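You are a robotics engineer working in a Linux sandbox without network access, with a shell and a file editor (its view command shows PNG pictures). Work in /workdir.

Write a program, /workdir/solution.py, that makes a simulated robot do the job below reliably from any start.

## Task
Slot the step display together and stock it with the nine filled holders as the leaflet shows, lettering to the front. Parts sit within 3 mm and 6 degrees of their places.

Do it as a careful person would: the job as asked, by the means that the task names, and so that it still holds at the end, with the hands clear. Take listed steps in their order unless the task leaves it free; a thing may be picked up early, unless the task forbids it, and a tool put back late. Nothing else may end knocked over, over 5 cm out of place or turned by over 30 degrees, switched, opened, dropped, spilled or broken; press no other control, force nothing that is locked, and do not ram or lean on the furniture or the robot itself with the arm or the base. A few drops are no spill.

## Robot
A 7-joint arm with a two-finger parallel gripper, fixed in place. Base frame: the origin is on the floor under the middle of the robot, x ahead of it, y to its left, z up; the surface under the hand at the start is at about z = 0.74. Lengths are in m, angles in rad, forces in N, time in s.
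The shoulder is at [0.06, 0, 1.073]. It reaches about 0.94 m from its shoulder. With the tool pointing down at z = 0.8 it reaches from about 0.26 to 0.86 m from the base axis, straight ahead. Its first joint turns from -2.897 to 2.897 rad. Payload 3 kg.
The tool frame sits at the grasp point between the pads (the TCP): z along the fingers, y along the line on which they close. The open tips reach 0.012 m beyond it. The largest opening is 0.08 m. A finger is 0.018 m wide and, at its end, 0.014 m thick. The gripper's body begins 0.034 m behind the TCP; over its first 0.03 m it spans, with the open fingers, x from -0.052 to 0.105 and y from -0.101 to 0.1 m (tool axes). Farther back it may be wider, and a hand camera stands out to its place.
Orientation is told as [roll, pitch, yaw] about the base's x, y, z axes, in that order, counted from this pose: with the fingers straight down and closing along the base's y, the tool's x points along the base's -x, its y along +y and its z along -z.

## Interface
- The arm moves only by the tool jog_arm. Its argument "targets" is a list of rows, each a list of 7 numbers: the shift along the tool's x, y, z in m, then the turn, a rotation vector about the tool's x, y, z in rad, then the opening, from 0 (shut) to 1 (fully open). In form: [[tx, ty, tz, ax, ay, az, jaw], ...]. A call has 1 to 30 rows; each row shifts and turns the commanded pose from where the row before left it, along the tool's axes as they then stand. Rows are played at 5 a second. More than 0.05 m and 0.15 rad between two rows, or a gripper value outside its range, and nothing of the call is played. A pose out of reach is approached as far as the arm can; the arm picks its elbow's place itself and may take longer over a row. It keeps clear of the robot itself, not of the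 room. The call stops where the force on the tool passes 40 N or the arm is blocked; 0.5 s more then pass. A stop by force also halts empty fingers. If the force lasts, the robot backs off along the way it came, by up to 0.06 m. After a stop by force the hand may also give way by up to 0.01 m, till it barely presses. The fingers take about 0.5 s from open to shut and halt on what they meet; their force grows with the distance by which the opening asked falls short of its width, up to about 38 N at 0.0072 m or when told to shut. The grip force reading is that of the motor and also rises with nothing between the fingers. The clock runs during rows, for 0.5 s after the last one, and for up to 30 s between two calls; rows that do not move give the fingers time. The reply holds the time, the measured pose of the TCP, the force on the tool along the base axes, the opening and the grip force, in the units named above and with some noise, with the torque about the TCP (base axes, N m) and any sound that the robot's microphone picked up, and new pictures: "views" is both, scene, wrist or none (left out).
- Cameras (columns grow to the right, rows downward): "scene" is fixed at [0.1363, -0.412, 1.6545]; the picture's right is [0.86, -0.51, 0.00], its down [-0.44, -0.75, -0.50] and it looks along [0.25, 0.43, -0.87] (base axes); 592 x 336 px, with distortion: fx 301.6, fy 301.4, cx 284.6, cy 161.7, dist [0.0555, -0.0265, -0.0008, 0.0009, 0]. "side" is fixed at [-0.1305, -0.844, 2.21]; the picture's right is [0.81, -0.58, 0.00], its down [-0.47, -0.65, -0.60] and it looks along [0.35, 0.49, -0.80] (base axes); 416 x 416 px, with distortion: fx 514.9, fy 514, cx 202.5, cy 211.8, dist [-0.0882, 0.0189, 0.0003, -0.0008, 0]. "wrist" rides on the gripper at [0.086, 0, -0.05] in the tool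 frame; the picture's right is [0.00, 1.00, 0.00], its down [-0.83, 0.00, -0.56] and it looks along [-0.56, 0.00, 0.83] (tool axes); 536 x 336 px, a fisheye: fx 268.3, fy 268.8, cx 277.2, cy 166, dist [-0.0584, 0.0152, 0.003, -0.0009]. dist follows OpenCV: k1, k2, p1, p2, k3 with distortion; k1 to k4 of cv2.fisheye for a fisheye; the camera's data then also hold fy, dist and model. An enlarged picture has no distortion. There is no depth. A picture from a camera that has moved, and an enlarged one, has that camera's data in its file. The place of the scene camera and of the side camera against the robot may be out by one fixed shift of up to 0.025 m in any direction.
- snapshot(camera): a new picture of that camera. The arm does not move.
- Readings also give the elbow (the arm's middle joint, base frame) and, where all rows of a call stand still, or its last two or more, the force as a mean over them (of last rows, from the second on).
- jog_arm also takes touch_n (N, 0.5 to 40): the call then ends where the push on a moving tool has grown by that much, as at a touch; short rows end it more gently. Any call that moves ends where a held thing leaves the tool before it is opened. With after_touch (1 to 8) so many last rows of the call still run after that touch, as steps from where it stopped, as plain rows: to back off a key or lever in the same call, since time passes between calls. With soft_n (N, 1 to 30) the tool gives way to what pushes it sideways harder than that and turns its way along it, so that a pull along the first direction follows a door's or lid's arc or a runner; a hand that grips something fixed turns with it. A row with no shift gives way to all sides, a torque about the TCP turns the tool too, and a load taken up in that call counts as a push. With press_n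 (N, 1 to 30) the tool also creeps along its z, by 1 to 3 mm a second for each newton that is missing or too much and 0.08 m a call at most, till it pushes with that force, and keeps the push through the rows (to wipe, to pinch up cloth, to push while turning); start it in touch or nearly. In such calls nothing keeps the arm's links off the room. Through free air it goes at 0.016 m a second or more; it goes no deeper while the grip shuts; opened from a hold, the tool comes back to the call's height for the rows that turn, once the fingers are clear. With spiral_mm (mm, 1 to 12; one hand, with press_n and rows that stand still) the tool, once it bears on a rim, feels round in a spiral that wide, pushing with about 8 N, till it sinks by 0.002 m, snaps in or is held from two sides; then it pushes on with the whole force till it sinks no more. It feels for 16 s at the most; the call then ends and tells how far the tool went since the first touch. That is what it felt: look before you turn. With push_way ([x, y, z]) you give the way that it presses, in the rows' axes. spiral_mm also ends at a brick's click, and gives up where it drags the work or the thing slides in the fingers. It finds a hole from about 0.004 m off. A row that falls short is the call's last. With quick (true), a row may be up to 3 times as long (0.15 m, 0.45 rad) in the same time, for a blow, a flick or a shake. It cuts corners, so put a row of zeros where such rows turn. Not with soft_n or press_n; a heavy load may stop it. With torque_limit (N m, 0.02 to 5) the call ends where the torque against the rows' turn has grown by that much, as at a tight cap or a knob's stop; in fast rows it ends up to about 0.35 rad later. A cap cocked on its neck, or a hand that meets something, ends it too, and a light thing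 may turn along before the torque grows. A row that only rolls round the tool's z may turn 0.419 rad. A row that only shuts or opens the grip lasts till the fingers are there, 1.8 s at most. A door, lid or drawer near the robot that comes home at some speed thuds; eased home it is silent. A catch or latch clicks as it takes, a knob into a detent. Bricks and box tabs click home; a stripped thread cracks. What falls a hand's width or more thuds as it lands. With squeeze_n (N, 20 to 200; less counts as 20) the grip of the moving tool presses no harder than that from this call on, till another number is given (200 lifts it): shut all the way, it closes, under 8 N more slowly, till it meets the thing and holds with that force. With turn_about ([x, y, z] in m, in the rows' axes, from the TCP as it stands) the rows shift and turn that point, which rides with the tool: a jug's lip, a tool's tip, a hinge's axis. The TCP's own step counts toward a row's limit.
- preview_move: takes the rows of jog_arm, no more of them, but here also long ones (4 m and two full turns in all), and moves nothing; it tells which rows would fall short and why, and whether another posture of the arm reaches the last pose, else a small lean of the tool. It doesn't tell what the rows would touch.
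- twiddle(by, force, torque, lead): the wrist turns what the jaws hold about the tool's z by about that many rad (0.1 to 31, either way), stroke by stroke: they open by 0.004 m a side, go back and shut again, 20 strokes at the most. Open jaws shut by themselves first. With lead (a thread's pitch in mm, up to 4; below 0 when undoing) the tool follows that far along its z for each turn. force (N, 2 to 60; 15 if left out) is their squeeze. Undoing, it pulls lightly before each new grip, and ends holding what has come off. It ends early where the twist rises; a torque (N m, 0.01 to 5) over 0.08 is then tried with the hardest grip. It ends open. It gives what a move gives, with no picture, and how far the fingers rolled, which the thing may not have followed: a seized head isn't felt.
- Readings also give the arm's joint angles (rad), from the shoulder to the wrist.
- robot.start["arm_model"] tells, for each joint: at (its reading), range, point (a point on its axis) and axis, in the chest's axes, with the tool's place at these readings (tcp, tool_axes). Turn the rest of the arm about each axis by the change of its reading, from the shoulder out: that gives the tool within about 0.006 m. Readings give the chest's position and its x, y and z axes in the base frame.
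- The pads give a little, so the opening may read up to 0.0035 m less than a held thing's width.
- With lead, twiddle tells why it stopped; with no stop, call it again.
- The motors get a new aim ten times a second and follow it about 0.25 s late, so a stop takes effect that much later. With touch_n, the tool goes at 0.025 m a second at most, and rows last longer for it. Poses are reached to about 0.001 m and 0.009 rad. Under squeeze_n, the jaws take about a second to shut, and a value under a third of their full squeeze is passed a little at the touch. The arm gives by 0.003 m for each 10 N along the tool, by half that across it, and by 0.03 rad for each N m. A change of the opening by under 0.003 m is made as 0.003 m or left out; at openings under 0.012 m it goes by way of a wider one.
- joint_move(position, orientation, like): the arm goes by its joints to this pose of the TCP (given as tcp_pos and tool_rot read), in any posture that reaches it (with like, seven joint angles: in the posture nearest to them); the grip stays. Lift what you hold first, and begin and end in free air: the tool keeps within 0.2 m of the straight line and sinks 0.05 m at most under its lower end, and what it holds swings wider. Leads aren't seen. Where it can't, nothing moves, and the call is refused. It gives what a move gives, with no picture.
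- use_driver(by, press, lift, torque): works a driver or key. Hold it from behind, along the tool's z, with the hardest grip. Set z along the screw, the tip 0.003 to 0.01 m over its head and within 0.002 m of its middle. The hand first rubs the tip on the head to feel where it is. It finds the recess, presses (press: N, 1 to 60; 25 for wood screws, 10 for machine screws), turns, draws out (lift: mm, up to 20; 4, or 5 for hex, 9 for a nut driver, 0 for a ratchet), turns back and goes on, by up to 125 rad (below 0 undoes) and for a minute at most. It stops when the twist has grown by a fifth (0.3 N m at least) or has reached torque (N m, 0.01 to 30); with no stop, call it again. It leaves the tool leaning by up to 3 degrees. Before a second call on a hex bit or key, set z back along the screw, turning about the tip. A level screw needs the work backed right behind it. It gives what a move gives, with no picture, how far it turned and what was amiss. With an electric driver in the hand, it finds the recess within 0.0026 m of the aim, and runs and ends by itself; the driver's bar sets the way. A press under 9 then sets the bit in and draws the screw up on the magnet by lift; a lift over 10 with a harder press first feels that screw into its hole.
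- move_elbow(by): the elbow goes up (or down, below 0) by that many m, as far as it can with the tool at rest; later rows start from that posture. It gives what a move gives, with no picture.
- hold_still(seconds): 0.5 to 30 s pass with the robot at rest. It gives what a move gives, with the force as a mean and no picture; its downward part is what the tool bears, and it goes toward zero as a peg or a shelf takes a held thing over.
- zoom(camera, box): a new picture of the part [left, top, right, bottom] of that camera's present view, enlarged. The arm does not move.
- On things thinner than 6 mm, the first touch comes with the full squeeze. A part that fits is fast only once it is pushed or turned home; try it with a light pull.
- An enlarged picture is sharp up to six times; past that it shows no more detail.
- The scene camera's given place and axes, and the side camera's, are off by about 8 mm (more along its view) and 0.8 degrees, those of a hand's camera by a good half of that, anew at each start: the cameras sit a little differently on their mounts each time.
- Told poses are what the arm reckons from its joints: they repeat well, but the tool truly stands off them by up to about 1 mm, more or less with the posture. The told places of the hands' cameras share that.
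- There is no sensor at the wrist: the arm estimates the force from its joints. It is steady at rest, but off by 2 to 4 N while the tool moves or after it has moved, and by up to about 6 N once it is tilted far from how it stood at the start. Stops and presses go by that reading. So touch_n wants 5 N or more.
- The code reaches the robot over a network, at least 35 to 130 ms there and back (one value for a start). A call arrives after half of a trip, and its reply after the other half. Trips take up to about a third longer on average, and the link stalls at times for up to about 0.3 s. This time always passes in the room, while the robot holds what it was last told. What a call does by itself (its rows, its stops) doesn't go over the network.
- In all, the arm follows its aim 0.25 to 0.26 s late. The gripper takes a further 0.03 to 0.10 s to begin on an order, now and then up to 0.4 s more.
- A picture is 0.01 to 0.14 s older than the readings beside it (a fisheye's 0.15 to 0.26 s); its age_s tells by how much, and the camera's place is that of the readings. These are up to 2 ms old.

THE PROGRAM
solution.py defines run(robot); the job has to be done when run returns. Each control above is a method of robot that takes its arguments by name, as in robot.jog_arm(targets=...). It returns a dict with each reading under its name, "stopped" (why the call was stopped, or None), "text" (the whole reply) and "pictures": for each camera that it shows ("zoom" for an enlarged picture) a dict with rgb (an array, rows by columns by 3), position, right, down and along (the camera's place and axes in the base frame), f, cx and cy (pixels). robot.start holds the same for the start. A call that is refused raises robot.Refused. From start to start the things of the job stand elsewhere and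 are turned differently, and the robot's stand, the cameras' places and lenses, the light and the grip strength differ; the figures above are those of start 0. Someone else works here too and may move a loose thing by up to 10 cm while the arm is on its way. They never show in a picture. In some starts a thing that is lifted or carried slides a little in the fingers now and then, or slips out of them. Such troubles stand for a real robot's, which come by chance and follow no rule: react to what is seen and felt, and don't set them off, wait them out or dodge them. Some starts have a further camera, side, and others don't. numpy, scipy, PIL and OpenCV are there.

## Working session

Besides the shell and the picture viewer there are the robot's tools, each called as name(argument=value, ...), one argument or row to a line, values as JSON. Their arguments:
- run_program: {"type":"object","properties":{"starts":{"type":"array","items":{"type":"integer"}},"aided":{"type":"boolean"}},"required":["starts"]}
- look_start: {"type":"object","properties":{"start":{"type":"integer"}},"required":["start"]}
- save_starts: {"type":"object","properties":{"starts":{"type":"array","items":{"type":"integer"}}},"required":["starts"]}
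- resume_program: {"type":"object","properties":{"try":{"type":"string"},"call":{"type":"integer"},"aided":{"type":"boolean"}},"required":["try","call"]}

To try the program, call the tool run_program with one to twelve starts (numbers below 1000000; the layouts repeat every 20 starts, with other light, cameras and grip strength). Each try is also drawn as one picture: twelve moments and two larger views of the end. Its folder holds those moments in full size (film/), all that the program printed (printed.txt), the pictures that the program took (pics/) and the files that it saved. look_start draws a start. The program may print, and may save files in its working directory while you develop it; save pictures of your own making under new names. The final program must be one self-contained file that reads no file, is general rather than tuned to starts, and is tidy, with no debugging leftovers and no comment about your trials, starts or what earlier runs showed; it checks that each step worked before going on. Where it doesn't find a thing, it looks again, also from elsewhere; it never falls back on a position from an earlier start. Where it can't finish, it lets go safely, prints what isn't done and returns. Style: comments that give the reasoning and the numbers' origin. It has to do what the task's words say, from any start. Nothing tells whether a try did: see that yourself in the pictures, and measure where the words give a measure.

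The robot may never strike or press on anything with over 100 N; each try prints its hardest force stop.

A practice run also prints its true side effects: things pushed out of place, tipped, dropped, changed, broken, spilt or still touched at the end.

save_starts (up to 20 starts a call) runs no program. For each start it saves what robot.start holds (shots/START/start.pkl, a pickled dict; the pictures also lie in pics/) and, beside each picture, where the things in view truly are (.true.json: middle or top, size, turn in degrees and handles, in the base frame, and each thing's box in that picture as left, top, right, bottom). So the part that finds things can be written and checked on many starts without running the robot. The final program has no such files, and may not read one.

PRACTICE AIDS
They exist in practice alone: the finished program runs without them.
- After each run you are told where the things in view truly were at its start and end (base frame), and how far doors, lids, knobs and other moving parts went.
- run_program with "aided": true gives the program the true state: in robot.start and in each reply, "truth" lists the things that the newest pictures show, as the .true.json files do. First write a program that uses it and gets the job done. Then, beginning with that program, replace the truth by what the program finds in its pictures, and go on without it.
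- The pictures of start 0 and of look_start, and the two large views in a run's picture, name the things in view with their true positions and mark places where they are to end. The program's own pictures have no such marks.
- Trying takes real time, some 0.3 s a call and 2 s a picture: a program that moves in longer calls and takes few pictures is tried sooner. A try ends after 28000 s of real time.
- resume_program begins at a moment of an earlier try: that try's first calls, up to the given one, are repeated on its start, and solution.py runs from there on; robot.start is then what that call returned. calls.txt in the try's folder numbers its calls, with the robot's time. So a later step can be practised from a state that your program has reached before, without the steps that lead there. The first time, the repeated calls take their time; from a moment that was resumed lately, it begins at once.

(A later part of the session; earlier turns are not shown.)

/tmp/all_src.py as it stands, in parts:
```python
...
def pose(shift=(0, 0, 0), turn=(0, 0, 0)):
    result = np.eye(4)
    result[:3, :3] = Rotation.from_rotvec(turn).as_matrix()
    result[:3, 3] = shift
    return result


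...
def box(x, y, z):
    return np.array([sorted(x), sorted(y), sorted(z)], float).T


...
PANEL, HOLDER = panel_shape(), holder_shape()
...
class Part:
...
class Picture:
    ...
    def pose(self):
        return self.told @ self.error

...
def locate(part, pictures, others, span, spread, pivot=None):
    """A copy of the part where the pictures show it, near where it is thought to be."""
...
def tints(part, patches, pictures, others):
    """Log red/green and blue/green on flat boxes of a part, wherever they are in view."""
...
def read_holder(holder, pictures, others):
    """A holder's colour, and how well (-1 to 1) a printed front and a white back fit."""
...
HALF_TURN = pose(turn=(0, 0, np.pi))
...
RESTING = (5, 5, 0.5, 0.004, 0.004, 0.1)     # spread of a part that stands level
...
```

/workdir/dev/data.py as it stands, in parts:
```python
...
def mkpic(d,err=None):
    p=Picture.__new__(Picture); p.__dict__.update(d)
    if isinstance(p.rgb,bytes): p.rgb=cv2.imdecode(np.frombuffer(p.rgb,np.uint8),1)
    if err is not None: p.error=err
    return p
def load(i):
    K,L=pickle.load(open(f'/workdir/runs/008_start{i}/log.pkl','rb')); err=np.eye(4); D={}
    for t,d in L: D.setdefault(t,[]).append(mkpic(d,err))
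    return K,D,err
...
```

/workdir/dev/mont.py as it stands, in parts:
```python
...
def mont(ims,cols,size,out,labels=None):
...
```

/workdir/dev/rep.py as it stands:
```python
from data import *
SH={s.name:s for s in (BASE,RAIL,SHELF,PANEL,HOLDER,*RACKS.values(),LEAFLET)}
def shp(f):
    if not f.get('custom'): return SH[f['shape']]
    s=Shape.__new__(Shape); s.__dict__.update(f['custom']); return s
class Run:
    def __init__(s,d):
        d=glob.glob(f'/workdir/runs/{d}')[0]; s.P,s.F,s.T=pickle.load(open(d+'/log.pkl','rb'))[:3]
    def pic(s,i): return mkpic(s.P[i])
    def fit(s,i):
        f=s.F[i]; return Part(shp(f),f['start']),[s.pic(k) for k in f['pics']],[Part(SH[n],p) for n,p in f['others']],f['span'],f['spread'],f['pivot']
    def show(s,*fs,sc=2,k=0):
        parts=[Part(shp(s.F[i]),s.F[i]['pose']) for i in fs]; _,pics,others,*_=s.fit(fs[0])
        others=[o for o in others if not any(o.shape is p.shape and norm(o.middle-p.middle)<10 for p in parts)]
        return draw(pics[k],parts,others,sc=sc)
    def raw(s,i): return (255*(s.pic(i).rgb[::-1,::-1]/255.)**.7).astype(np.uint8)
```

run_program(
  starts=[21000,21101,21202,21303,21404,21505,21606,21707,21808,21909,22010,22111],
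)

```text
start 21000: the program ran to its end; ended at 1260 s after 682 calls; force stops 0; side effects: none; picture: runs/024_start21000/film.png
truly, at the start (base frame, m): stepped side panel middle [0.577, 0.296, 0.797], turned -180.0 degrees; stepped side panel middle [0.622, 0.296, 0.797], turned -180.0 degrees; name board middle [0.342, 0.034, 0.759], turned -90.0 degrees; pocket shelf middle [0.35, 0.302, 0.758], turned -90.0 degrees; filled gift holder middle [0.477, -0.228, 0.804], turned -92.0 degrees; filled gift holder middle [0.377, -0.146, 0.804], turned -85.0 degrees; filled gift holder middle [0.577, -0.31, 0.804], turned -78.0 degrees; notched rail middle [0.378, 0.034, 0.759], turned -90.0 degrees; pocket shelf middle [0.43, 0.302, 0.758], turned -90.0 degrees; filled gift holder middle [0.377, -0.31, 0.804], turned -96.0 degrees; filled gift holder middle [0.574, -0.163, 0.804], turned 3.0 degrees; filled gift holder middle [0.37, -0.235, 0.804], turned 178.0 degrees; notched rail middle [0.414, 0.034, 0.759], turned -90.0 degrees; pocket shelf middle [0.51, 0.302, 0.758], turned -90.0 degrees; filled gift holder middle [0.477, -0.31, 0.804], turned -100.0 degrees; filled gift holder middle [0.577, -0.228, 0.804], turned -93.0 degrees
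truly, at the end (base frame, m): stepped side panel middle [0.544, -0.059, 0.801], turned -90.0 degrees; stepped side panel middle [0.544, 0.127, 0.801], turned -90.0 degrees; name board middle [0.469, 0.034, 0.775], turned -90.0 degrees; pocket shelf middle [0.6, 0.034, 0.848], turned -90.0 degrees; filled gift holder middle [0.488, 0.034, 0.85], turned -90.0 degrees; filled gift holder middle [0.487, 0.092, 0.85], turned -90.0 degrees; filled gift holder middle [0.488, -0.024, 0.85], turned -90.0 degrees; notched rail middle [0.581, 0.034, 0.831], turned -90.0 degrees; pocket shelf middle [0.544, 0.034, 0.82], turned -90.0 degrees; filled gift holder middle [0.544, -0.024, 0.878], turned -90.0 degrees; filled gift holder middle [0.544, 0.092, 0.878], turned -90.0 degrees; filled gift holder middle [0.544, 0.035, 0.878], turned -90.0 degrees; notched rail middle [0.525, 0.034, 0.803], turned -90.0 degrees; pocket shelf middle [0.488, 0.034, 0.792], turned -90.0 degrees; filled gift holder middle [0.6, -0.024, 0.906], turned -90.0 degrees; filled gift holder middle [0.6, 0.034, 0.906], turned -90.0 degrees
Setback: the holder isn't where it was seen
Done.

start 21101: the program ran to its end; ended at 1077 s after 620 calls; force stops 0; side effects: none; picture: runs/024_start21101/film.png
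truly, at the start (base frame, m): stepped side panel middle [0.234, 0.794, 0.797], turned -135.0 degrees; stepped side panel middle [0.266, 0.826, 0.797], turned -135.0 degrees; name board middle [0.253, 0.443, 0.759], turned -45.0 degrees; pocket shelf middle [0.069, 0.638, 0.758], turned -45.0 degrees; filled gift holder middle [0.534, 0.353, 0.804], turned -47.0 degrees; filled gift holder middle [0.405, 0.354, 0.804], turned 123.0 degrees; filled gift holder middle [0.663, 0.366, 0.804], turned -33.0 degrees; notched rail middle [0.279, 0.468, 0.759], turned -45.0 degrees; pocket shelf middle [0.126, 0.694, 0.758], turned -45.0 degrees; filled gift holder middle [0.497, 0.235, 0.804], turned -108.0 degrees; filled gift holder middle [0.54, 0.476, 0.804], turned -165.0 degrees; filled gift holder middle [0.474, 0.297, 0.804], turned 35.0 degrees; notched rail middle [0.304, 0.494, 0.759], turned -45.0 degrees; pocket shelf middle [0.182, 0.751, 0.758], turned -45.0 degrees; filled gift holder middle [0.592, 0.295, 0.804], turned -55.0 degrees; filled gift holder middle [0.605, 0.424, 0.804], turned -48.0 degrees
truly, at the end (base frame, m): stepped side panel middle [0.461, 0.52, 0.801], turned -45.0 degrees; stepped side panel middle [0.33, 0.652, 0.801], turned -45.0 degrees; name board middle [0.343, 0.533, 0.775], turned -45.0 degrees; pocket shelf middle [0.435, 0.625, 0.848], turned -45.0 degrees; filled gift holder middle [0.356, 0.546, 0.85], turned -45.0 degrees; filled gift holder middle [0.315, 0.587, 0.85], turned -45.0 degrees; filled gift holder middle [0.397, 0.505, 0.85], turned -45.0 degrees; notched rail middle [0.422, 0.612, 0.831], turned -45.0 degrees; pocket shelf middle [0.396, 0.586, 0.82], turned -45.0 degrees; filled gift holder middle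 [0.436, 0.545, 0.878], turned -45.0 degrees; filled gift holder middle [0.355, 0.627, 0.878], turned -45.0 degrees; filled gift holder middle [0.396, 0.586, 0.878], turned -45.0 degrees; notched rail middle [0.382, 0.572, 0.803], turned -45.0 degrees; pocket shelf middle [0.356, 0.546, 0.792], turned -45.0 degrees; filled gift holder middle [0.476, 0.584, 0.906], turned -45.0 degrees; filled gift holder middle [0.435, 0.625, 0.906], turned -45.0 degrees
Setback: stopped in row 10: the held thing left the tool
Done.

start 21202: the program ran to its end; ended at 1078 s after 623 calls; force stops 0; side effects: none; picture: runs/024_start21202/film.png
truly, at the start (base frame, m): stepped side panel middle [0.234, 0.653, 0.797], turned -135.0 degrees; stepped side panel middle [0.266, 0.684, 0.797], turned -135.0 degrees; name board middle [0.253, 0.301, 0.759], turned -45.0 degrees; pocket shelf middle [0.069, 0.496, 0.758], turned -45.0 degrees; filled gift holder middle [0.534, 0.212, 0.804], turned -47.0 degrees; filled gift holder middle [0.405, 0.199, 0.804], turned -40.0 degrees; filled gift holder middle [0.663, 0.224, 0.804], turned -33.0 degrees; notched rail middle [0.279, 0.327, 0.759], turned -45.0 degrees; pocket shelf middle [0.126, 0.553, 0.758], turned -45.0 degrees; filled gift holder middle [0.521, 0.083, 0.804], turned -51.0 degrees; filled gift holder middle [0.547, 0.34, 0.804], turned -44.0 degrees; filled gift holder middle [0.463, 0.141, 0.804], turned -37.0 degrees; notched rail middle [0.304, 0.352, 0.759], turned -45.0 degrees; pocket shelf middle [0.182, 0.61, 0.758], turned -45.0 degrees; filled gift holder middle [0.582, 0.156, 0.804], turned -112.0 degrees; filled gift holder middle [0.605, 0.307, 0.804], turned 135.0 degrees
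truly, at the end (base frame, m): stepped side panel middle [0.461, 0.379, 0.801], turned -45.0 degrees; stepped side panel middle [0.329, 0.51, 0.801], turned -45.0 degrees; name board middle [0.342, 0.391, 0.775], turned -45.0 degrees; pocket shelf middle [0.435, 0.484, 0.848], turned -45.0 degrees; filled gift holder middle [0.356, 0.405, 0.85], turned -45.0 degrees; filled gift holder middle [0.315, 0.446, 0.85], turned -45.0 degrees; filled gift holder middle [0.397, 0.364, 0.85], turned -45.0 degrees; notched rail middle [0.421, 0.47, 0.831], turned -45.0 degrees; pocket shelf middle [0.395, 0.445, 0.82], turned -45.0 degrees; filled gift holder middle [0.436, 0.404, 0.878], turned -45.0 degrees; filled gift holder middle [0.353, 0.486, 0.878], turned -45.0 degrees; filled gift holder middle [0.395, 0.445, 0.878], turned -45.0 degrees; notched rail middle [0.382, 0.431, 0.803], turned -45.0 degrees; pocket shelf middle [0.356, 0.405, 0.792], turned -45.0 degrees; filled gift holder middle [0.476, 0.444, 0.906], turned -45.0 degrees; filled gift holder middle [0.435, 0.484, 0.906], turned -45.0 degrees
Setback: stopped in row 3: the held thing left the tool
Done.

start 21303: the program ran to its end; ended at 1072 s after 612 calls; force stops 0; side effects: none; picture: runs/024_start21303/film.png
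truly, at the start (base frame, m): stepped side panel middle [0.627, 0.296, 0.797], turned 180.0 degrees; stepped side panel middle [0.672, 0.296, 0.797], turned 180.0 degrees; name board middle [0.392, 0.034, 0.759], turned -90.0 degrees; pocket shelf middle [0.4, 0.302, 0.758], turned -90.0 degrees; filled gift holder middle [0.527, -0.228, 0.804], turned -92.0 degrees; filled gift holder middle [0.427, -0.146, 0.804], turned -85.0 degrees; filled gift holder middle [0.627, -0.31, 0.804], turned -78.0 degrees; notched rail middle [0.428, 0.034, 0.759], turned -90.0 degrees; pocket shelf middle [0.48, 0.302, 0.758], turned -90.0 degrees; filled gift holder middle [0.444, -0.311, 0.804], turned 140.0 degrees; filled gift holder middle [0.62, -0.14, 0.804], turned 78.0 degrees; filled gift holder middle [0.442, -0.211, 0.804], turned -91.0 degrees; notched rail middle [0.464, 0.034, 0.759], turned -90.0 degrees; pocket shelf middle [0.56, 0.302, 0.758], turned -90.0 degrees; filled gift holder middle [0.527, -0.31, 0.804], turned -100.0 degrees; filled gift holder middle [0.627, -0.228, 0.804], turned -93.0 degrees
truly, at the end (base frame, m): stepped side panel middle [0.594, -0.059, 0.801], turned -90.0 degrees; stepped side panel middle [0.593, 0.127, 0.801], turned -90.0 degrees; name board middle [0.519, 0.034, 0.775], turned -90.0 degrees; pocket shelf middle [0.649, 0.035, 0.848], turned -90.0 degrees; filled gift holder middle [0.538, 0.034, 0.85], turned -90.0 degrees; filled gift holder middle [0.538, 0.093, 0.85], turned -90.0 degrees; filled gift holder middle [0.538, -0.023, 0.85], turned -90.0 degrees; notched rail middle [0.631, 0.034, 0.831], turned -90.0 degrees; pocket shelf middle [0.593, 0.034, 0.82], turned -90.0 degrees; filled gift holder middle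 [0.594, 0.035, 0.878], turned -90.0 degrees; filled gift holder middle [0.593, -0.024, 0.878], turned -90.0 degrees; filled gift holder middle [0.593, 0.092, 0.878], turned -90.0 degrees; notched rail middle [0.574, 0.034, 0.803], turned -90.0 degrees; pocket shelf middle [0.538, 0.034, 0.792], turned -90.0 degrees; filled gift holder middle [0.649, -0.024, 0.906], turned -90.0 degrees; filled gift holder middle [0.65, 0.034, 0.906], turned -90.0 degrees
Setback: the fingers have missed the holder
Done.

start 21404: the program ran to its end; ended at 1723 s after 828 calls; force stops 0; side effects: none; picture: runs/024_start21404/film.png
truly, at the start (base frame, m): stepped side panel middle [0.269, 0.759, 0.797], turned -135.0 degrees; stepped side panel middle [0.301, 0.791, 0.797], turned -135.0 degrees; name board middle [0.289, 0.407, 0.759], turned -45.0 degrees; pocket shelf middle [0.105, 0.602, 0.758], turned -45.0 degrees; filled gift holder middle [0.569, 0.318, 0.804], turned -47.0 degrees; filled gift holder middle [0.441, 0.305, 0.804], turned -40.0 degrees; filled gift holder middle [0.698, 0.33, 0.804], turned -33.0 degrees; notched rail middle [0.314, 0.433, 0.759], turned -45.0 degrees; pocket shelf middle [0.161, 0.659, 0.758], turned -45.0 degrees; filled gift holder middle [0.561, 0.207, 0.804], turned 34.0 degrees; filled gift holder middle [0.582, 0.446, 0.804], turned -44.0 degrees; filled gift holder middle [0.499, 0.247, 0.804], turned -37.0 degrees; notched rail middle [0.339, 0.458, 0.759], turned -45.0 degrees; pocket shelf middle [0.218, 0.716, 0.758], turned -45.0 degrees; filled gift holder middle [0.627, 0.26, 0.804], turned -55.0 degrees; filled gift holder middle [0.64, 0.388, 0.804], turned -48.0 degrees
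truly, at the end (base frame, m): stepped side panel middle [0.497, 0.485, 0.801], turned -45.0 degrees; stepped side panel middle [0.365, 0.616, 0.801], turned -45.0 degrees; name board middle [0.378, 0.497, 0.775], turned -45.0 degrees; pocket shelf middle [0.47, 0.59, 0.848], turned -45.0 degrees; filled gift holder middle [0.391, 0.51, 0.85], turned -45.0 degrees; filled gift holder middle [0.35, 0.552, 0.85], turned -45.0 degrees; filled gift holder middle [0.432, 0.47, 0.85], turned -45.0 degrees; notched rail middle [0.457, 0.576, 0.831], turned -45.0 degrees; pocket shelf middle [0.431, 0.551, 0.82], turned -45.0 degrees; filled gift holder middle [0.472, 0.51, 0.878], turned -45.0 degrees; filled gift holder middle [0.39, 0.591, 0.878], turned -45.0 degrees; filled gift holder middle [0.43, 0.55, 0.878], turned -45.0 degrees; notched rail middle [0.418, 0.537, 0.803], turned -45.0 degrees; pocket shelf middle [0.391, 0.511, 0.792], turned -45.0 degrees; filled gift holder middle [0.512, 0.55, 0.906], turned -45.0 degrees; filled gift holder middle [0.471, 0.591, 0.906], turned -45.0 degrees
Setback: a holder has left its place
Setback: a holder has left its place
Setback: a holder has left its place
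Done.

start 21505: the program ran to its end; ended at 1340 s after 702 calls; force stops 0; side effects: none; picture: runs/024_start21505/film.png
truly, at the start (base frame, m): stepped side panel middle [0.305, 0.723, 0.797], turned -135.0 degrees; stepped side panel middle [0.337, 0.755, 0.797], turned -135.0 degrees; name board middle [0.324, 0.372, 0.759], turned -45.0 degrees; pocket shelf middle [0.14, 0.567, 0.758], turned -45.0 degrees; filled gift holder middle [0.605, 0.282, 0.804], turned -47.0 degrees; filled gift holder middle [0.476, 0.27, 0.804], turned -40.0 degrees; filled gift holder middle [0.733, 0.295, 0.804], turned -33.0 degrees; notched rail middle [0.349, 0.397, 0.759], turned -45.0 degrees; pocket shelf middle [0.197, 0.624, 0.758], turned -45.0 degrees; filled gift holder middle [0.592, 0.154, 0.804], turned -51.0 degrees; filled gift holder middle [0.617, 0.411, 0.804], turned -44.0 degrees; filled gift holder middle [0.534, 0.212, 0.804], turned -37.0 degrees; notched rail middle [0.375, 0.423, 0.759], turned -45.0 degrees; pocket shelf middle [0.253, 0.68, 0.758], turned -45.0 degrees; filled gift holder middle [0.68, 0.216, 0.804], turned 66.0 degrees; filled gift holder middle [0.675, 0.353, 0.804], turned -48.0 degrees
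truly, at the end (base frame, m): stepped side panel middle [0.532, 0.449, 0.801], turned -45.0 degrees; stepped side panel middle [0.4, 0.581, 0.801], turned -45.0 degrees; name board middle [0.413, 0.462, 0.775], turned -45.0 degrees; pocket shelf middle [0.506, 0.555, 0.848], turned -45.0 degrees; filled gift holder middle [0.427, 0.476, 0.85], turned -45.0 degrees; filled gift holder middle [0.386, 0.517, 0.85], turned -45.0 degrees; filled gift holder middle [0.467, 0.435, 0.85], turned -45.0 degrees; notched rail middle [0.493, 0.541, 0.831], turned -45.0 degrees; pocket shelf middle [0.466, 0.515, 0.82], turned -45.0 degrees; filled gift holder middle [0.507, 0.474, 0.878], turned -45.0 degrees; filled gift holder middle [0.425, 0.556, 0.878], turned -45.0 degrees; filled gift holder middle [0.466, 0.515, 0.878], turned -45.0 degrees; notched rail middle [0.453, 0.502, 0.803], turned -45.0 degrees; pocket shelf middle [0.427, 0.476, 0.792], turned -45.0 degrees; filled gift holder middle [0.547, 0.514, 0.906], turned -45.0 degrees; filled gift holder middle [0.506, 0.555, 0.906], turned -45.0 degrees
Setback: the fingers have missed the holder
Setback: stopped in row 6: the held thing left the tool
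Done.

start 21606: the program ran to its end; ended at 1043 s after 620 calls; force stops 0; side effects: none; picture: runs/024_start21606/film.png
truly, at the start (base frame, m): stepped side panel middle [0.163, 0.653, 0.797], turned -135.0 degrees; stepped side panel middle [0.195, 0.684, 0.797], turned -135.0 degrees; name board middle [0.182, 0.301, 0.759], turned -45.0 degrees; pocket shelf middle [-0.001, 0.496, 0.758], turned -45.0 degrees; filled gift holder middle [0.463, 0.212, 0.804], turned -47.0 degrees; filled gift holder middle [0.315, 0.198, 0.804], turned 137.0 degrees; filled gift holder middle [0.592, 0.224, 0.804], turned -33.0 degrees; notched rail middle [0.208, 0.327, 0.759], turned -45.0 degrees; pocket shelf middle [0.055, 0.553, 0.758], turned -45.0 degrees; filled gift holder middle [0.433, 0.093, 0.804], turned -134.0 degrees; filled gift holder middle [0.476, 0.34, 0.804], turned -44.0 degrees; filled gift holder middle [0.378, 0.126, 0.804], turned -172.0 degrees; notched rail middle [0.233, 0.352, 0.759], turned -45.0 degrees; pocket shelf middle [0.112, 0.61, 0.758], turned -45.0 degrees; filled gift holder middle [0.521, 0.154, 0.804], turned -55.0 degrees; filled gift holder middle [0.534, 0.282, 0.804], turned -48.0 degrees
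truly, at the end (base frame, m): stepped side panel middle [0.391, 0.379, 0.801], turned -45.0 degrees; stepped side panel middle [0.259, 0.51, 0.801], turned -45.0 degrees; name board middle [0.272, 0.391, 0.775], turned -45.0 degrees; pocket shelf middle [0.365, 0.484, 0.848], turned -45.0 degrees; filled gift holder middle [0.285, 0.405, 0.85], turned -45.0 degrees; filled gift holder middle [0.244, 0.446, 0.85], turned -45.0 degrees; filled gift holder middle [0.326, 0.364, 0.85], turned -45.0 degrees; notched rail middle [0.351, 0.471, 0.831], turned -45.0 degrees; pocket shelf middle [0.325, 0.444, 0.82], turned -45.0 degrees; filled gift holder middle [0.366, 0.404, 0.878], turned -45.0 degrees; filled gift holder middle [0.284, 0.485, 0.878], turned -45.0 degrees; filled gift holder middle [0.325, 0.444, 0.878], turned -45.0 degrees; notched rail middle [0.312, 0.431, 0.803], turned -45.0 degrees; pocket shelf middle [0.285, 0.405, 0.792], turned -45.0 degrees; filled gift holder middle [0.406, 0.443, 0.906], turned -45.0 degrees; filled gift holder middle [0.365, 0.484, 0.906], turned -45.0 degrees
Setback: the fingers have missed the holder
Done.

start 21707: the program ran to its end; ended at 916 s after 552 calls; force stops 0; side effects: none; picture: runs/024_start21707/film.png
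truly, at the start (base frame, m): stepped side panel middle [0.163, 0.723, 0.797], turned -135.0 degrees; stepped side panel middle [0.195, 0.755, 0.797], turned -135.0 degrees; name board middle [0.182, 0.372, 0.759], turned -45.0 degrees; pocket shelf middle [-0.001, 0.567, 0.758], turned -45.0 degrees; filled gift holder middle [0.477, 0.295, 0.804], turned 38.0 degrees; filled gift holder middle [0.335, 0.27, 0.804], turned -40.0 degrees; filled gift holder middle [0.609, 0.295, 0.804], turned -77.0 degrees; notched rail middle [0.208, 0.397, 0.759], turned -45.0 degrees; pocket shelf middle [0.055, 0.624, 0.758], turned -45.0 degrees; filled gift holder middle [0.435, 0.143, 0.804], turned 157.0 degrees; filled gift holder middle [0.476, 0.411, 0.804], turned -44.0 degrees; filled gift holder middle [0.393, 0.212, 0.804], turned -37.0 degrees; notched rail middle [0.233, 0.423, 0.759], turned -45.0 degrees; pocket shelf middle [0.112, 0.68, 0.758], turned -45.0 degrees; filled gift holder middle [0.521, 0.224, 0.804], turned -55.0 degrees; filled gift holder middle [0.534, 0.353, 0.804], turned -48.0 degrees
truly, at the end (base frame, m): stepped side panel middle [0.391, 0.449, 0.801], turned -45.0 degrees; stepped side panel middle [0.259, 0.581, 0.801], turned -45.0 degrees; name board middle [0.272, 0.462, 0.775], turned -45.0 degrees; pocket shelf middle [0.364, 0.555, 0.848], turned -45.0 degrees; filled gift holder middle [0.285, 0.475, 0.85], turned -45.0 degrees; filled gift holder middle [0.244, 0.517, 0.85], turned -45.0 degrees; filled gift holder middle [0.326, 0.435, 0.85], turned -45.0 degrees; notched rail middle [0.351, 0.541, 0.831], turned -45.0 degrees; pocket shelf middle [0.325, 0.515, 0.82], turned -45.0 degrees; filled gift holder middle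 [0.366, 0.474, 0.878], turned -45.0 degrees; filled gift holder middle [0.284, 0.557, 0.878], turned -45.0 degrees; filled gift holder middle [0.325, 0.515, 0.878], turned -45.0 degrees; notched rail middle [0.312, 0.502, 0.803], turned -45.0 degrees; pocket shelf middle [0.286, 0.476, 0.792], turned -45.0 degrees; filled gift holder middle [0.405, 0.514, 0.906], turned -45.0 degrees; filled gift holder middle [0.364, 0.555, 0.906], turned -45.0 degrees
Done.

start 21808: the program ran to its end; ended at 1375 s after 822 calls; force stops 0; side effects: none; picture: runs/024_start21808/film.png
truly, at the start (base frame, m): stepped side panel middle [0.269, 0.688, 0.797], turned -135.0 degrees; stepped side panel middle [0.301, 0.72, 0.797], turned -135.0 degrees; name board middle [0.289, 0.337, 0.759], turned -45.0 degrees; pocket shelf middle [0.105, 0.532, 0.758], turned -45.0 degrees; filled gift holder middle [0.569, 0.247, 0.804], turned -47.0 degrees; filled gift holder middle [0.455, 0.245, 0.804], turned 24.0 degrees; filled gift holder middle [0.698, 0.26, 0.804], turned -33.0 degrees; notched rail middle [0.314, 0.362, 0.759], turned -45.0 degrees; pocket shelf middle [0.161, 0.588, 0.758], turned -45.0 degrees; filled gift holder middle [0.557, 0.118, 0.804], turned -51.0 degrees; filled gift holder middle [0.582, 0.376, 0.804], turned -44.0 degrees; filled gift holder middle [0.499, 0.176, 0.804], turned -37.0 degrees; notched rail middle [0.339, 0.387, 0.759], turned -45.0 degrees; pocket shelf middle [0.218, 0.645, 0.758], turned -45.0 degrees; filled gift holder middle [0.638, 0.205, 0.804], turned -140.0 degrees; filled gift holder middle [0.64, 0.318, 0.804], turned -48.0 degrees
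truly, at the end (base frame, m): stepped side panel middle [0.497, 0.414, 0.801], turned -45.0 degrees; stepped side panel middle [0.366, 0.546, 0.801], turned -45.0 degrees; name board middle [0.378, 0.427, 0.775], turned -45.0 degrees; pocket shelf middle [0.471, 0.52, 0.848], turned -45.0 degrees; filled gift holder middle [0.392, 0.441, 0.85], turned -45.0 degrees; filled gift holder middle [0.351, 0.482, 0.85], turned -45.0 degrees; filled gift holder middle [0.434, 0.399, 0.85], turned -45.0 degrees; notched rail middle [0.458, 0.506, 0.831], turned -45.0 degrees; pocket shelf middle [0.432, 0.48, 0.82], turned -45.0 degrees; filled gift holder middle [0.472, 0.439, 0.878], turned -45.0 degrees; filled gift holder middle [0.39, 0.521, 0.878], turned -45.0 degrees; filled gift holder middle [0.432, 0.48, 0.878], turned -45.0 degrees; notched rail middle [0.418, 0.467, 0.803], turned -45.0 degrees; pocket shelf middle [0.392, 0.441, 0.792], turned -45.0 degrees; filled gift holder middle [0.512, 0.48, 0.906], turned -45.0 degrees; filled gift holder middle [0.471, 0.52, 0.906], turned -45.0 degrees
Setback: the left side panel doesn't go in
Done.

start 21909: the program ran to its end; ended at 1155 s after 642 calls; force stops 0; side effects: none; picture: runs/024_start21909/film.png
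truly, at the start (base frame, m): stepped side panel middle [0.234, 0.794, 0.797], turned -135.0 degrees; stepped side panel middle [0.266, 0.826, 0.797], turned -135.0 degrees; name board middle [0.253, 0.443, 0.759], turned -45.0 degrees; pocket shelf middle [0.069, 0.638, 0.758], turned -45.0 degrees; filled gift holder middle [0.534, 0.353, 0.804], turned -47.0 degrees; filled gift holder middle [0.42, 0.351, 0.804], turned -88.0 degrees; filled gift holder middle [0.661, 0.352, 0.804], turned -67.0 degrees; notched rail middle [0.279, 0.468, 0.759], turned -45.0 degrees; pocket shelf middle [0.126, 0.694, 0.758], turned -45.0 degrees; filled gift holder middle [0.521, 0.224, 0.804], turned -51.0 degrees; filled gift holder middle [0.536, 0.492, 0.804], turned -138.0 degrees; filled gift holder middle [0.463, 0.282, 0.804], turned -37.0 degrees; notched rail middle [0.304, 0.494, 0.759], turned -45.0 degrees; pocket shelf middle [0.182, 0.751, 0.758], turned -45.0 degrees; filled gift holder middle [0.592, 0.295, 0.804], turned -55.0 degrees; filled gift holder middle [0.605, 0.424, 0.804], turned -48.0 degrees
truly, at the end (base frame, m): stepped side panel middle [0.462, 0.52, 0.801], turned -45.0 degrees; stepped side panel middle [0.33, 0.651, 0.801], turned -45.0 degrees; name board middle [0.343, 0.533, 0.775], turned -45.0 degrees; pocket shelf middle [0.435, 0.625, 0.848], turned -45.0 degrees; filled gift holder middle [0.356, 0.546, 0.85], turned -45.0 degrees; filled gift holder middle [0.315, 0.587, 0.85], turned -45.0 degrees; filled gift holder middle [0.397, 0.505, 0.85], turned -45.0 degrees; notched rail middle [0.422, 0.612, 0.831], turned -45.0 degrees; pocket shelf middle [0.396, 0.586, 0.82], turned -45.0 degrees; filled gift holder middle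 [0.437, 0.545, 0.878], turned -45.0 degrees; filled gift holder middle [0.354, 0.627, 0.878], turned -45.0 degrees; filled gift holder middle [0.396, 0.586, 0.878], turned -45.0 degrees; notched rail middle [0.382, 0.572, 0.803], turned -45.0 degrees; pocket shelf middle [0.356, 0.546, 0.792], turned -45.0 degrees; filled gift holder middle [0.476, 0.585, 0.906], turned -45.0 degrees; filled gift holder middle [0.435, 0.625, 0.906], turned -45.0 degrees
Done.

start 22010: the program ran to its end; ended at 902 s after 552 calls; force stops 0; side effects: none; picture: runs/024_start22010/film.png
truly, at the start (base frame, m): stepped side panel middle [0.234, 0.723, 0.797], turned -135.0 degrees; stepped side panel middle [0.266, 0.755, 0.797], turned -135.0 degrees; name board middle [0.253, 0.372, 0.759], turned -45.0 degrees; pocket shelf middle [0.069, 0.567, 0.758], turned -45.0 degrees; filled gift holder middle [0.539, 0.302, 0.804], turned 140.0 degrees; filled gift holder middle [0.413, 0.284, 0.804], turned -44.0 degrees; filled gift holder middle [0.663, 0.295, 0.804], turned -33.0 degrees; notched rail middle [0.279, 0.397, 0.759], turned -45.0 degrees; pocket shelf middle [0.126, 0.624, 0.758], turned -45.0 degrees; filled gift holder middle [0.515, 0.163, 0.804], turned 116.0 degrees; filled gift holder middle [0.547, 0.411, 0.804], turned -44.0 degrees; filled gift holder middle [0.463, 0.212, 0.804], turned -37.0 degrees; notched rail middle [0.304, 0.423, 0.759], turned -45.0 degrees; pocket shelf middle [0.182, 0.68, 0.758], turned -45.0 degrees; filled gift holder middle [0.592, 0.224, 0.804], turned -55.0 degrees; filled gift holder middle [0.605, 0.353, 0.804], turned -48.0 degrees
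truly, at the end (base frame, m): stepped side panel middle [0.461, 0.449, 0.801], turned -45.0 degrees; stepped side panel middle [0.33, 0.58, 0.801], turned -45.0 degrees; name board middle [0.342, 0.461, 0.775], turned -45.0 degrees; pocket shelf middle [0.435, 0.554, 0.848], turned -45.0 degrees; filled gift holder middle [0.357, 0.475, 0.85], turned -45.0 degrees; filled gift holder middle [0.315, 0.516, 0.85], turned -45.0 degrees; filled gift holder middle [0.397, 0.434, 0.85], turned -45.0 degrees; notched rail middle [0.421, 0.541, 0.831], turned -45.0 degrees; pocket shelf middle [0.396, 0.515, 0.82], turned -45.0 degrees; filled gift holder middle [0.437, 0.473, 0.878], turned -45.0 degrees; filled gift holder middle [0.354, 0.556, 0.878], turned -45.0 degrees; filled gift holder middle [0.396, 0.515, 0.878], turned -45.0 degrees; notched rail middle [0.382, 0.501, 0.803], turned -45.0 degrees; pocket shelf middle [0.356, 0.475, 0.792], turned -45.0 degrees; filled gift holder middle [0.476, 0.513, 0.906], turned -45.0 degrees; filled gift holder middle [0.436, 0.554, 0.906], turned -45.0 degrees
Done.

start 22111: the program ran to its end; ended at 1075 s after 615 calls; force stops 0; side effects: none; picture: runs/024_start22111/film.png
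truly, at the start (base frame, m): stepped side panel middle [0.34, 0.688, 0.797], turned -135.0 degrees; stepped side panel middle [0.372, 0.72, 0.797], turned -135.0 degrees; name board middle [0.359, 0.337, 0.759], turned -45.0 degrees; pocket shelf middle [0.175, 0.532, 0.758], turned -45.0 degrees; filled gift holder middle [0.64, 0.247, 0.804], turned -47.0 degrees; filled gift holder middle [0.511, 0.234, 0.804], turned -40.0 degrees; filled gift holder middle [0.769, 0.26, 0.804], turned -33.0 degrees; notched rail middle [0.385, 0.362, 0.759], turned -45.0 degrees; pocket shelf middle [0.232, 0.588, 0.758], turned -45.0 degrees; filled gift holder middle [0.627, 0.118, 0.804], turned -51.0 degrees; filled gift holder middle [0.653, 0.376, 0.804], turned -44.0 degrees; filled gift holder middle [0.576, 0.182, 0.804], turned 17.0 degrees; notched rail middle [0.41, 0.387, 0.759], turned -45.0 degrees; pocket shelf middle [0.288, 0.645, 0.758], turned -45.0 degrees; filled gift holder middle [0.698, 0.189, 0.804], turned -55.0 degrees; filled gift holder middle [0.718, 0.328, 0.804], turned -27.0 degrees
truly, at the end (base frame, m): stepped side panel middle [0.568, 0.414, 0.801], turned -45.0 degrees; stepped side panel middle [0.436, 0.545, 0.801], turned -45.0 degrees; name board middle [0.449, 0.427, 0.775], turned -45.0 degrees; pocket shelf middle [0.542, 0.52, 0.848], turned -45.0 degrees; filled gift holder middle [0.463, 0.44, 0.85], turned -45.0 degrees; filled gift holder middle [0.422, 0.481, 0.85], turned -45.0 degrees; filled gift holder middle [0.504, 0.399, 0.85], turned -45.0 degrees; notched rail middle [0.528, 0.506, 0.831], turned -45.0 degrees; pocket shelf middle [0.502, 0.48, 0.82], turned -45.0 degrees; filled gift holder middle [0.544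, 0.439, 0.878], turned -45.0 degrees; filled gift holder middle [0.461, 0.521, 0.878], turned -45.0 degrees; filled gift holder middle [0.502, 0.48, 0.878], turned -45.0 degrees; notched rail middle [0.489, 0.466, 0.803], turned -45.0 degrees; pocket shelf middle [0.463, 0.44, 0.792], turned -45.0 degrees; filled gift holder middle [0.542, 0.52, 0.906], turned -45.0 degrees; filled gift holder middle [0.501, 0.561, 0.906], turned -45.0 degrees
Setback: the yellow holder (back centre) doesn't seem to sit in its place
Done.
```

```bash
cd /workdir && cp -r src src_v3 && ls runs/024_start21000 runs/024_start21000/film | head -30; for s in 21000 21101 21202 21303 21404 21505 21606 21808 22111; do echo "## $s"; grep -B2 -A1 "SETBACK" runs/024_start$s/log.txt | grep -v "align\|^--" | sed -E 's/([0-9]{2})\.[0-9]+/\1/g' | cut -c1-130 | head -9; done
```

```text
runs/024_start21000:
calls.txt
film
film.png
log.pkl
log.txt
pics
printed.txt
solution.py

runs/024_start21000/film:
00_0s.png
01_46s.png
02_103s.png
03_159s.png
04_220s.png
05_306s.png
06_385s.png
07_556s.png
08_776s.png
09_960s.png
10_1127s.png
11_1260s.png
## 21000
c475 p96 f448 == blue holder (middle right) 831
c480 p97 f449  pick 0.59 [-0.00 0.24 0.96 -2.57 5.82 -4.16]
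c480 p97 f449 !! SETBACK the holder isn't where it was seen
c499 p103 f450   display 8 0.71 [-0.35 -0.15 0.02 1.55 0.72 0.88]
## 21101
c533 p111 f449   carry 32 183
c534 p111 f449 !! jog_arm stopped in row 10: the held thing left the tool; the commanded pose is now the measured one
c534 p111 f449 !! SETBACK stopped in row 10: the held thing left the tool
c535 p111 f449    unsettled [0.00 -0.00 -0.10 -3.00 -2.00 -2.00]
## 21202
c419 p87 f362   grip 0.88 [0.42 -0.75 -0.15 -2.47 -0.47 -2.90] 0.80 
c420 p87 f362 !! jog_arm stopped in row 3: the held thing left the tool; the commanded pose is now the measured one
c420 p87 f362 !! SETBACK stopped in row 3: the held thing left the tool
c440 p93 f363   display 8 0.69 [-0.24 0.46 0.92 -2.77 -1.37 1.80]
## 21303
c441 p92 f356  down [0.18 0.27 0.52 2.13 2.13 -6.88] [1.10 -0.60 0.00]
c442 p92 f356  shut 0.00 16 [1.30 -0.50 0.10]
c444 p92 f356 !! SETBACK the fingers have missed the holder
c464 p98 f357   display 8 0.69 [-0.47 0.58 0.38 -1.19 -0.51 1.53]
## 21404
c584 p119 f522  placed holder 0.73 0.74 [0.49 0.90 0.08 -1.61 1.02 3.77] 0.07
c584 p119 f523  placed holder 0.64 0.64 [-0.44 0.74 -0.10 -1.91 -0.70 -3.10] 0.58
c584 p119 f523 !! SETBACK a holder has left its place
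c603 p125 f524   display 8 0.62 [-0.13 0.41 0.04 -3.59 -2.66 -0.56]
c663 p145 f637  placed holder 0.70 0.68 [-0.47 0.69 -0.27 -1.98 -0.64 -0.43] 3.54
c663 p145 f638  placed holder 0.55 0.74 [0.67 0.58 -0.37 -0.65 0.01 -1.67] 6.01
c663 p145 f638 !! SETBACK a holder has left its place
c682 p151 f639   display 8 0.61 [-0.12 0.36 -0.48 -4.41 -0.30 -0.76]
c742 p171 f749  placed holder 0.68 0.66 [-0.41 0.53 -0.45 -2.02 -0.23 -1.58] 3.45
## 21505
c395 p81 f319  down [0.69 0.22 -0.14 6.65 -7.25 2.83] [-0.10 -0.80 1.50]
c396 p81 f319  shut 0.00 28 [0.00 -0.70 0.90]
c398 p81 f319 !! SETBACK the fingers have missed the holder
c418 p87 f320   display 8 0.73 [-0.05 0.42 0.21 -2.06 3.27 0.88]
c618 p137 f585   carry 29 183
c619 p137 f585 !! jog_arm stopped in row 6: the held thing left the tool; the commanded pose is now the measured one
c619 p137 f585 !! SETBACK stopped in row 6: the held thing left the tool
c639 p143 f586   display 8 0.67 [-0.17 0.66 0.02 -0.20 0.03 2.13]
## 21606
c415 p86 f312  down [-0.15 0.03 0.92 -3.79 -8.27 2.26] [1.40 2.20 0.90]
c416 p86 f312  shut 0.00 30 [1.50 2.30 0.90]
c418 p86 f312 !! SETBACK the fingers have missed the holder
c438 p92 f313   display 8 0.65 [-0.06 0.25 0.49 1.34 1.44 2.44]
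## 21808
c209 p32 f178  sink [0 -0.80] [0.26 -0.57 8.59 1.50 3.56 0.10] [-0.20 0.60 1.40]
c210 p32 f178 !! SETBACK the left side panel doesn't go in
c212 p33 f188   grip 0.83 [-0.05 0.01 0.05 0.16 0.04 0.04] 55 
## 22111
c386 p80 f296   proud 0.15 0.27
c391 p81 f297  placed holder 0.42 0.72 [0.04 -0.32 0.63 0.41 4.13 -18] 5.31
c391 p81 f297 !! SETBACK the yellow holder (back centre) doesn't seem to sit in its place
c410 p87 f298   display 8 0.68 [-0.15 0.08 0.30 0.36 2.34 3.45]
```

```bash
cd /workdir && for s in 21000 21303 21505 21606; do echo "## $s"; grep "found holder" runs/024_start$s/log.txt | head -12 | awk '{print $6,$7,$8,$9,$10,$14}' | tr '\n' ';' | sed -E 's/([0-9]{2})\.[0-9]+/\1/g'; echo; grep SEARCH runs/024_start$s/log.txt | head -2 | cut -c1-100; done; dev/ev 024 21808 12 "sink| pick"
```

```text
## 21000
blue 0.76 0.66 [30 -197 1.62];yellow 0.74 0.78 [-66 -180 0.07];pink 0.71 0.78 [-67 -262 -0.04];yellow 0.69 0.82 [33 -262 -0.05];yellow 0.66 0.82 [-67 -344 -0.17];blue 0.65 0.73 [-167 -344 -0.10];pink 0.61 0.77 [-167 -180 0.09];blue 0.55 0.67 [-174 -268 1.54];pink 0.55 0.77 [32 -344 0.21];
c346 p68 f292  SEARCH holder blue 0.63 [21.36 -173.10 46.13] [-0.01 0.00 1.00] [564.87 -139.24 802.7
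c358 p72 f312  SEARCH holder blue 0.67 [21.28 -173.23 46.17] [-0.00 0.00 1.00] [564.79 -139.37 802.7
## 21303
yellow 0.82 0.72 [-66 -180 0.07];blue 0.77 0.70 [-152 -244 -0.02];pink 0.74 0.76 [-67 -261 -0.03];pink 0.73 0.73 [-167 -179 0.09];yellow 0.73 0.72 [32 -262 -0.05];blue 0.68 0.60 [-149 -344 0.86];yellow 0.68 0.79 [-67 -343 -0.17];blue 0.60 0.79 [26 -174 2.92];pink 0.59 0.70 [32 -343 0.21];
c476 p102 f379  SEARCH holder blue 0.58 [-149.70 -344.70 45.48] [-0.00 -0.00 1.00] [444.21 -310.50 8
c488 p106 f406  SEARCH holder blue 0.58 [-149.58 -344.30 46.20] [-0.00 -0.00 1.00] [444.33 -310.11 8
## 21505
blue 0.81 0.59 [32 -180 -3.12];yellow 0.79 0.71 [-79 -166 -2.11];pink 0.73 0.71 [-167 -180 0.09];blue 0.72 0.58 [-167 -262 0.14];blue 0.70 0.58 [-167 -344 -0.10];pink 0.66 0.74 [-67 -261 -0.04];yellow 0.64 0.30 [15 -261 -0.02];yellow 0.63 0.62 [32 -262 -0.09];pink 0.53 0.81 [32 -344 0.21];yellow 0.51 0.34 [-53 -367 1.92];yellow 0.44 0.45 [-60 -359 1.99];yellow 0.43 0.71 [-59 -361 1.93];
c430 p91 f340  SEARCH holder blue 0.57 [32.88 -179.84 45.46] [0.01 0.00 1.00] [616.98 410.98 802.25]
c442 p95 f360  SEARCH holder blue 0.56 [33.15 -179.67 45.60] [-0.00 0.00 1.00] [617.05 411.29 802.39
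## 21606
blue 0.85 0.68 [32 -180 0.02];pink 0.83 0.67 [-180 -166 -3.10];yellow 0.79 0.70 [-67 -180 0.07];pink 0.76 0.69 [-67 -261 -0.03];yellow 0.73 0.72 [32 -261 -0.05];yellow 0.71 0.72 [-66 -343 -0.17];pink 0.65 0.67 [33 -343 0.21];blue 0.60 0.49 [-187 -261 0.92];blue 0.58 0.52 [-172 -323 -1.55];blue 0.51 0.24 [-182 -256 0.78];blue 0.51 0.37 [-171 -321 1.57];blue 0.47 0.27 [-161 -332 0.06];
c450 p96 f332  SEARCH holder blue 0.59 [-187.63 -261.76 45.70] [-0.00 0.00 1.00] [378.17 125.40 802.
c462 p100 f351  SEARCH holder blue 0.63 [-187.83 -261.80 46.38] [-0.00 -0.00 1.00] [378.06 125.23 80
p13 f65 == right side panel 59
p14 f66  pick 0.67 [-0.83 0.37 0.47 -2.21 0.59 2.83]
p17 f90  sink [0 0] [0.23 -0.36 0.51 0.21 -0.56 0.81] [-0.60 1.00 3.70]
p19 f101 == RESCUE to left side panel 56 0.00 0.00
p20 f102  pick 0.77 [-0.20 0.03 0.28 1.63 1.85 3.77]
p22 f116  sink [0 0] [0.25 -0.07 8.26 -1.58 0.30 -1.34] [-1.20 0.70 1.00]
p23 f119  sink [0 0] [0.23 -0.01 8.38 -1.83 0.50 -1.35] [-1.00 0.30 1.70]
p24 f122  sink [0 0.30] [-0.03 0.34 8.26 -1.81 -0.10 -1.54] [-1.90 -0.50 1.20]
p25 f125  sink [0 -0.30] [0.41 -0.27 8.37 3.61 0.84 -0.51] [-0.80 0.30 0.90]
p26 f128  sink [0 0] [0.49 0.04 8.35 -3.51 4.00 0.65] [-1.70 0.10 1.90]
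p27 f131  sink [0 0.55] [0.07 0.48 8.12 -3.50 -0.20 0.60] [-0.70 0.20 1.10]
p28 f142  sink [0 -0.55] [0.45 -0.30 8.63 5.24 1.14 0.26] [-1.60 0.30 1.10]
```

```bash
cd /workdir && cat > /tmp/t2.py <<'EOF'
from rep import *
import os
D={}
for d in sorted(glob.glob('/workdir/runs/024_*'))+sorted(glob.glob('/workdir/runs/022_*')):
    R=Run(os.path.basename(d))
    k=next(i for i,p in enumerate(R.P) if sum(q[0]=='holder' for q in p['parts'])>=8)
    parts=[]
    for n,p,c,s in R.P[k]['parts']:
        q=Part(SH[n],p); q.colour=c; parts.append(q)
    f=next(f for f in R.F if f['shape']=='holder')
    D[os.path.basename(d)]=dict(pics=[R.P[i] for i in f['pics']],parts=[(q.shape.name,q.pose,q.colour) for q in parts],err=R.P[k]['error'],mat=R.P[k]['mat'])
pickle.dump(D,open('/tmp/surveys.pkl','wb'))
EOF
dev/py /tmp/t2.py; cat > /tmp/t3.py <<'EOF'
from rep import *
D=pickle.load(open('/tmp/surveys.pkl','rb')); O={}
for name,d in D.items():
    pics=[mkpic(p,d['err']) for p in d['pics']]; parts=[]
    for n,p,c in d['parts']:
        q=Part(SH[n],p); q.colour=c; parts.append(q)
    out=[]
    for h in parts:
        if h.shape is not HOLDER: continue
        oth=[o for o in parts if o is not h]
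        ws=[locate(Part(HOLDER,w),pics,oth,(3,3,0,0,0,.04),RESTING) for w in (h.pose,h.pose@HALF_TURN)]
        out.append([(w.pose,w.support,*read_holder(w,pics,oth)) for w in ws])
    O[name]=out
    b=np.median(tints(parts[0],[box((-80,80),(-80,80),(.1,.1))],pics,parts),axis=0)
    print(name[4:].replace('start',''),b,' '.join('%s%+.0f/%+.0f'%(a[2][0],100*(a[1]-c[1]),100*(a[3]-c[3])) for a,c in sorted(out,key=lambda o:o[0][2])))
pickle.dump(O,open('/tmp/ways.pkl','wb'))
EOF
dev/py /tmp/t3.py
```

```text
21000 [ 0.31 -0.32] b+23/+36 b+21/+13 b-6/+89 p+14/+135 p+21/+98 p+7/+84 y+13/+143 y+7/+118 y+13/+147
21101 [ 0.33 -0.28] b+16/+33 b+17/+16 b+8/-19 p+15/+59 p+7/+124 p+7/+131 y+8/+129 y+6/+133 y+4/+125
21202 [ 0.27 -0.27] b+12/+123 b+33/+88 b+24/+86 p+11/+94 p+20/+71 p+7/+39 y+12/+144 y+3/+62 y+35/+130
21303 [ 0.27 -0.33] b+31/+53 b-8/+46 b+29/+130 p+12/+137 p+23/+88 p+7/+54 y+13/+143 y+8/+114 y+11/+145
21404 [ 0.27 -0.28] b+8/+143 b+26/+94 b+22/+74 p+21/+21 p+8/+82 p+7/+72 y+10/+91 y+4/+127 y+6/+27
21505 [ 0.33 -0.3 ] b-8/+64 b+25/-83 b+20/-59 p+18/+89 p+6/+83 p+6/+153 y+15/+101 y+7/+158 y+32/+74
21606 [ 0.34 -0.29] b+12/+64 b+7/+14 b-7/+48 p+14/+133 p+6/+128 p+6/+72 y+13/+143 y+5/+112 y+12/+134
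21707 [ 0.3 -0.3] b+11/+108 b+35/+88 b+13/+28 p+10/+134 p+21/+97 p+5/+129 y+12/+153 y+8/+104 y+15/+147
21808 [ 0.26 -0.26] b+9/+138 b+31/+85 b+23/+95 p+11/+133 p+17/+129 p+5/+51 y+12/+140 y+8/+102 y+5/+69
21909 [ 0.29 -0.28] b+27/+63 b+22/+72 b+16/+60 p+11/+91 p+6/+128 p+8/+131 y+9/+103 y+7/+137 y+5/+43
22010 [ 0.25 -0.28] b+10/+138 b+32/+83 b+21/+76 p+19/+21 p+23/+74 p+8/+43 y+12/+143 y+6/+104 y+12/+84
22111 [ 0.29 -0.28] b+12/+126 b+21/+54 b+20/+79 p+21/+84 p+7/+27 p+8/+125 y+19/+71 y+6/+57 y+3/+137
0 [ 0.24 -0.24] b+20/+135 b+20/+105 b+10/+84 p+10/+88 p+11/+40 p+8/+40 y+10/+139 y+5/+68 y+13/+82
11 [ 0.26 -0.26] b+11/+148 b+21/+77 b+21/+97 p+20/+29 p+6/+26 p+8/+100 y+23/+79 y+5/+47 y+2/+118
12 [ 0.29 -0.32] b+4/+98 b+25/+68 b+23/+62 p+4/+101 p+5/+96 p+8/+85 y+3/+141 y+1/+126 y+6/+137
14 [ 0.33 -0.3 ] b+9/+52 b+32/+57 b+24/+52 p+14/+145 p+10/+131 p+13/+25 y+17/+81 y+5/+108 y+16/+130
15 [ 0.27 -0.31] b+27/+79 b+22/+75 p+7/+137 p+8/+93 p+3/+66 y+4/+53 y+6/+102 y-4/+97
3 [ 0.29 -0.28] b+24/+48 b-6/+74 b+29/+131 p+9/+117 p+16/+62 p+7/+81 y+13/+130 y+8/+88 y+13/+131
5 [ 0.23 -0.24] b+5/+154 b+24/+85 b+23/+95 p+8/+64 p+11/+8 p+7/+72 y+16/+73 y-1/+97 y+34/+87
6 [ 0.26 -0.24] b+12/+137 b+11/+97 b+7/+39 p+14/+88 p+8/+97 p+7/+51 y+12/+147 y+7/+80 y+13/+146
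8 [ 0.26 -0.25] b+4/+141 b+32/+76 b+18/+100 p+2/+145 p+11/+129 p+5/+57 y+7/+131 y+3/+62 y+6/+98
9 [ 0.26 -0.26] b+26/+89 b+23/+90 b+12/+69 p+10/+100 p+9/+97 p+5/+45 y+2/+127 y+7/+27 y-1/+39
```

```bash
cd /workdir && grep -E "placed holder|SEARCH" runs/024_start21404/log.txt | sed -n '10,18p;19,20p' | cut -c1-110;  grep -E "placed holder" runs/024_start21404/log.txt | awk '$6<0.58' | cut -c1-100; echo; cat runs/024_*/log.txt | grep "placed holder" | awk '{print $6}' | sort -n | head -24 | tr '\n' ' '; cat > /tmp/t4.py <<'EOF'
from rep import *
R=Run('024_start22111'); a=R.show(297,sc=1); b=R.raw(81)
R=Run('024_start21404'); mont([a,b,R.raw(118),R.raw(119)],2,560,'/tmp/a.png')
EOF
dev/py /tmp/t4.py
```

```text
c584 p119 f515  placed holder 0.68 0.68 [-0.07 0.63 -0.30 -0.08 -6.52 1.39] 0.56
c584 p119 f516  placed holder 0.71 0.71 [-0.04 0.63 -0.31 -0.62 1.57 -0.26] 0.20
c584 p119 f517  placed holder 0.74 0.71 [-0.18 1.03 -0.11 -0.57 0.56 5.87] 4.27
c584 p119 f518  placed holder 0.57 0.74 [0.78 0.60 -0.17 -0.62 -1.19 -1.51] 6.15
c584 p119 f519  placed holder 0.72 0.72 [-0.96 1.05 -0.25 -1.58 0.83 -2.12] 0.23
c584 p119 f520  placed holder 0.71 0.70 [0.31 0.78 -0.15 -2.26 -0.25 -6.09] 0.10
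c584 p119 f521  placed holder 0.69 0.71 [-0.17 0.81 -0.10 -0.46 -2.57 1.98] 1.21
c584 p119 f522  placed holder 0.73 0.74 [0.49 0.90 0.08 -1.61 1.02 3.77] 0.07
c584 p119 f523  placed holder 0.64 0.64 [-0.44 0.74 -0.10 -1.91 -0.70 -3.10] 0.58
c615 p129 f551  SEARCH holder pink 0.68 [-56.81 0.71 92.10] [0.00 0.00 1.00] [392.12 510.33 847.79]
c627 p133 f571  SEARCH holder pink 0.79 [-57.04 0.84 92.32] [-0.00 0.00 1.00] [391.86 510.26 848.00]
c584 p119 f518  placed holder 0.57 0.74 [0.78 0.60 -0.17 -0.62 -1.19 -1.51] 6.15
c633 p135 f581  placed holder 0.53 0.73 [0.57 0.76 -0.64 -0.85 0.73 -3.19] 6.07
c663 p145 f638  placed holder 0.55 0.74 [0.67 0.58 -0.37 -0.65 0.01 -1.67] 6.01
c712 p161 f694  placed holder 0.56 0.74 [0.74 0.62 0.03 -0.43 0.05 -2.07] 6.04
c742 p171 f750  placed holder 0.53 0.73 [0.68 0.50 -0.62 -0.23 0.57 -1.07] 6.26
c798 p189 f815  placed holder 0.57 0.73 [0.87 0.54 -0.49 -0.83 -0.80 -2.36] 6.20
c828 p199 f879  placed holder 0.53 0.73 [0.61 0.42 -0.51 -0.13 0.63 -1.85] 5.94

0.42 0.48 0.50 0.50 0.50 0.51 0.52 0.53 0.53 0.53 0.53 0.54 0.54 0.55 0.56 0.56 0.56 0.56 0.56 0.57 0.57 0.57 0.57 0.57 
```

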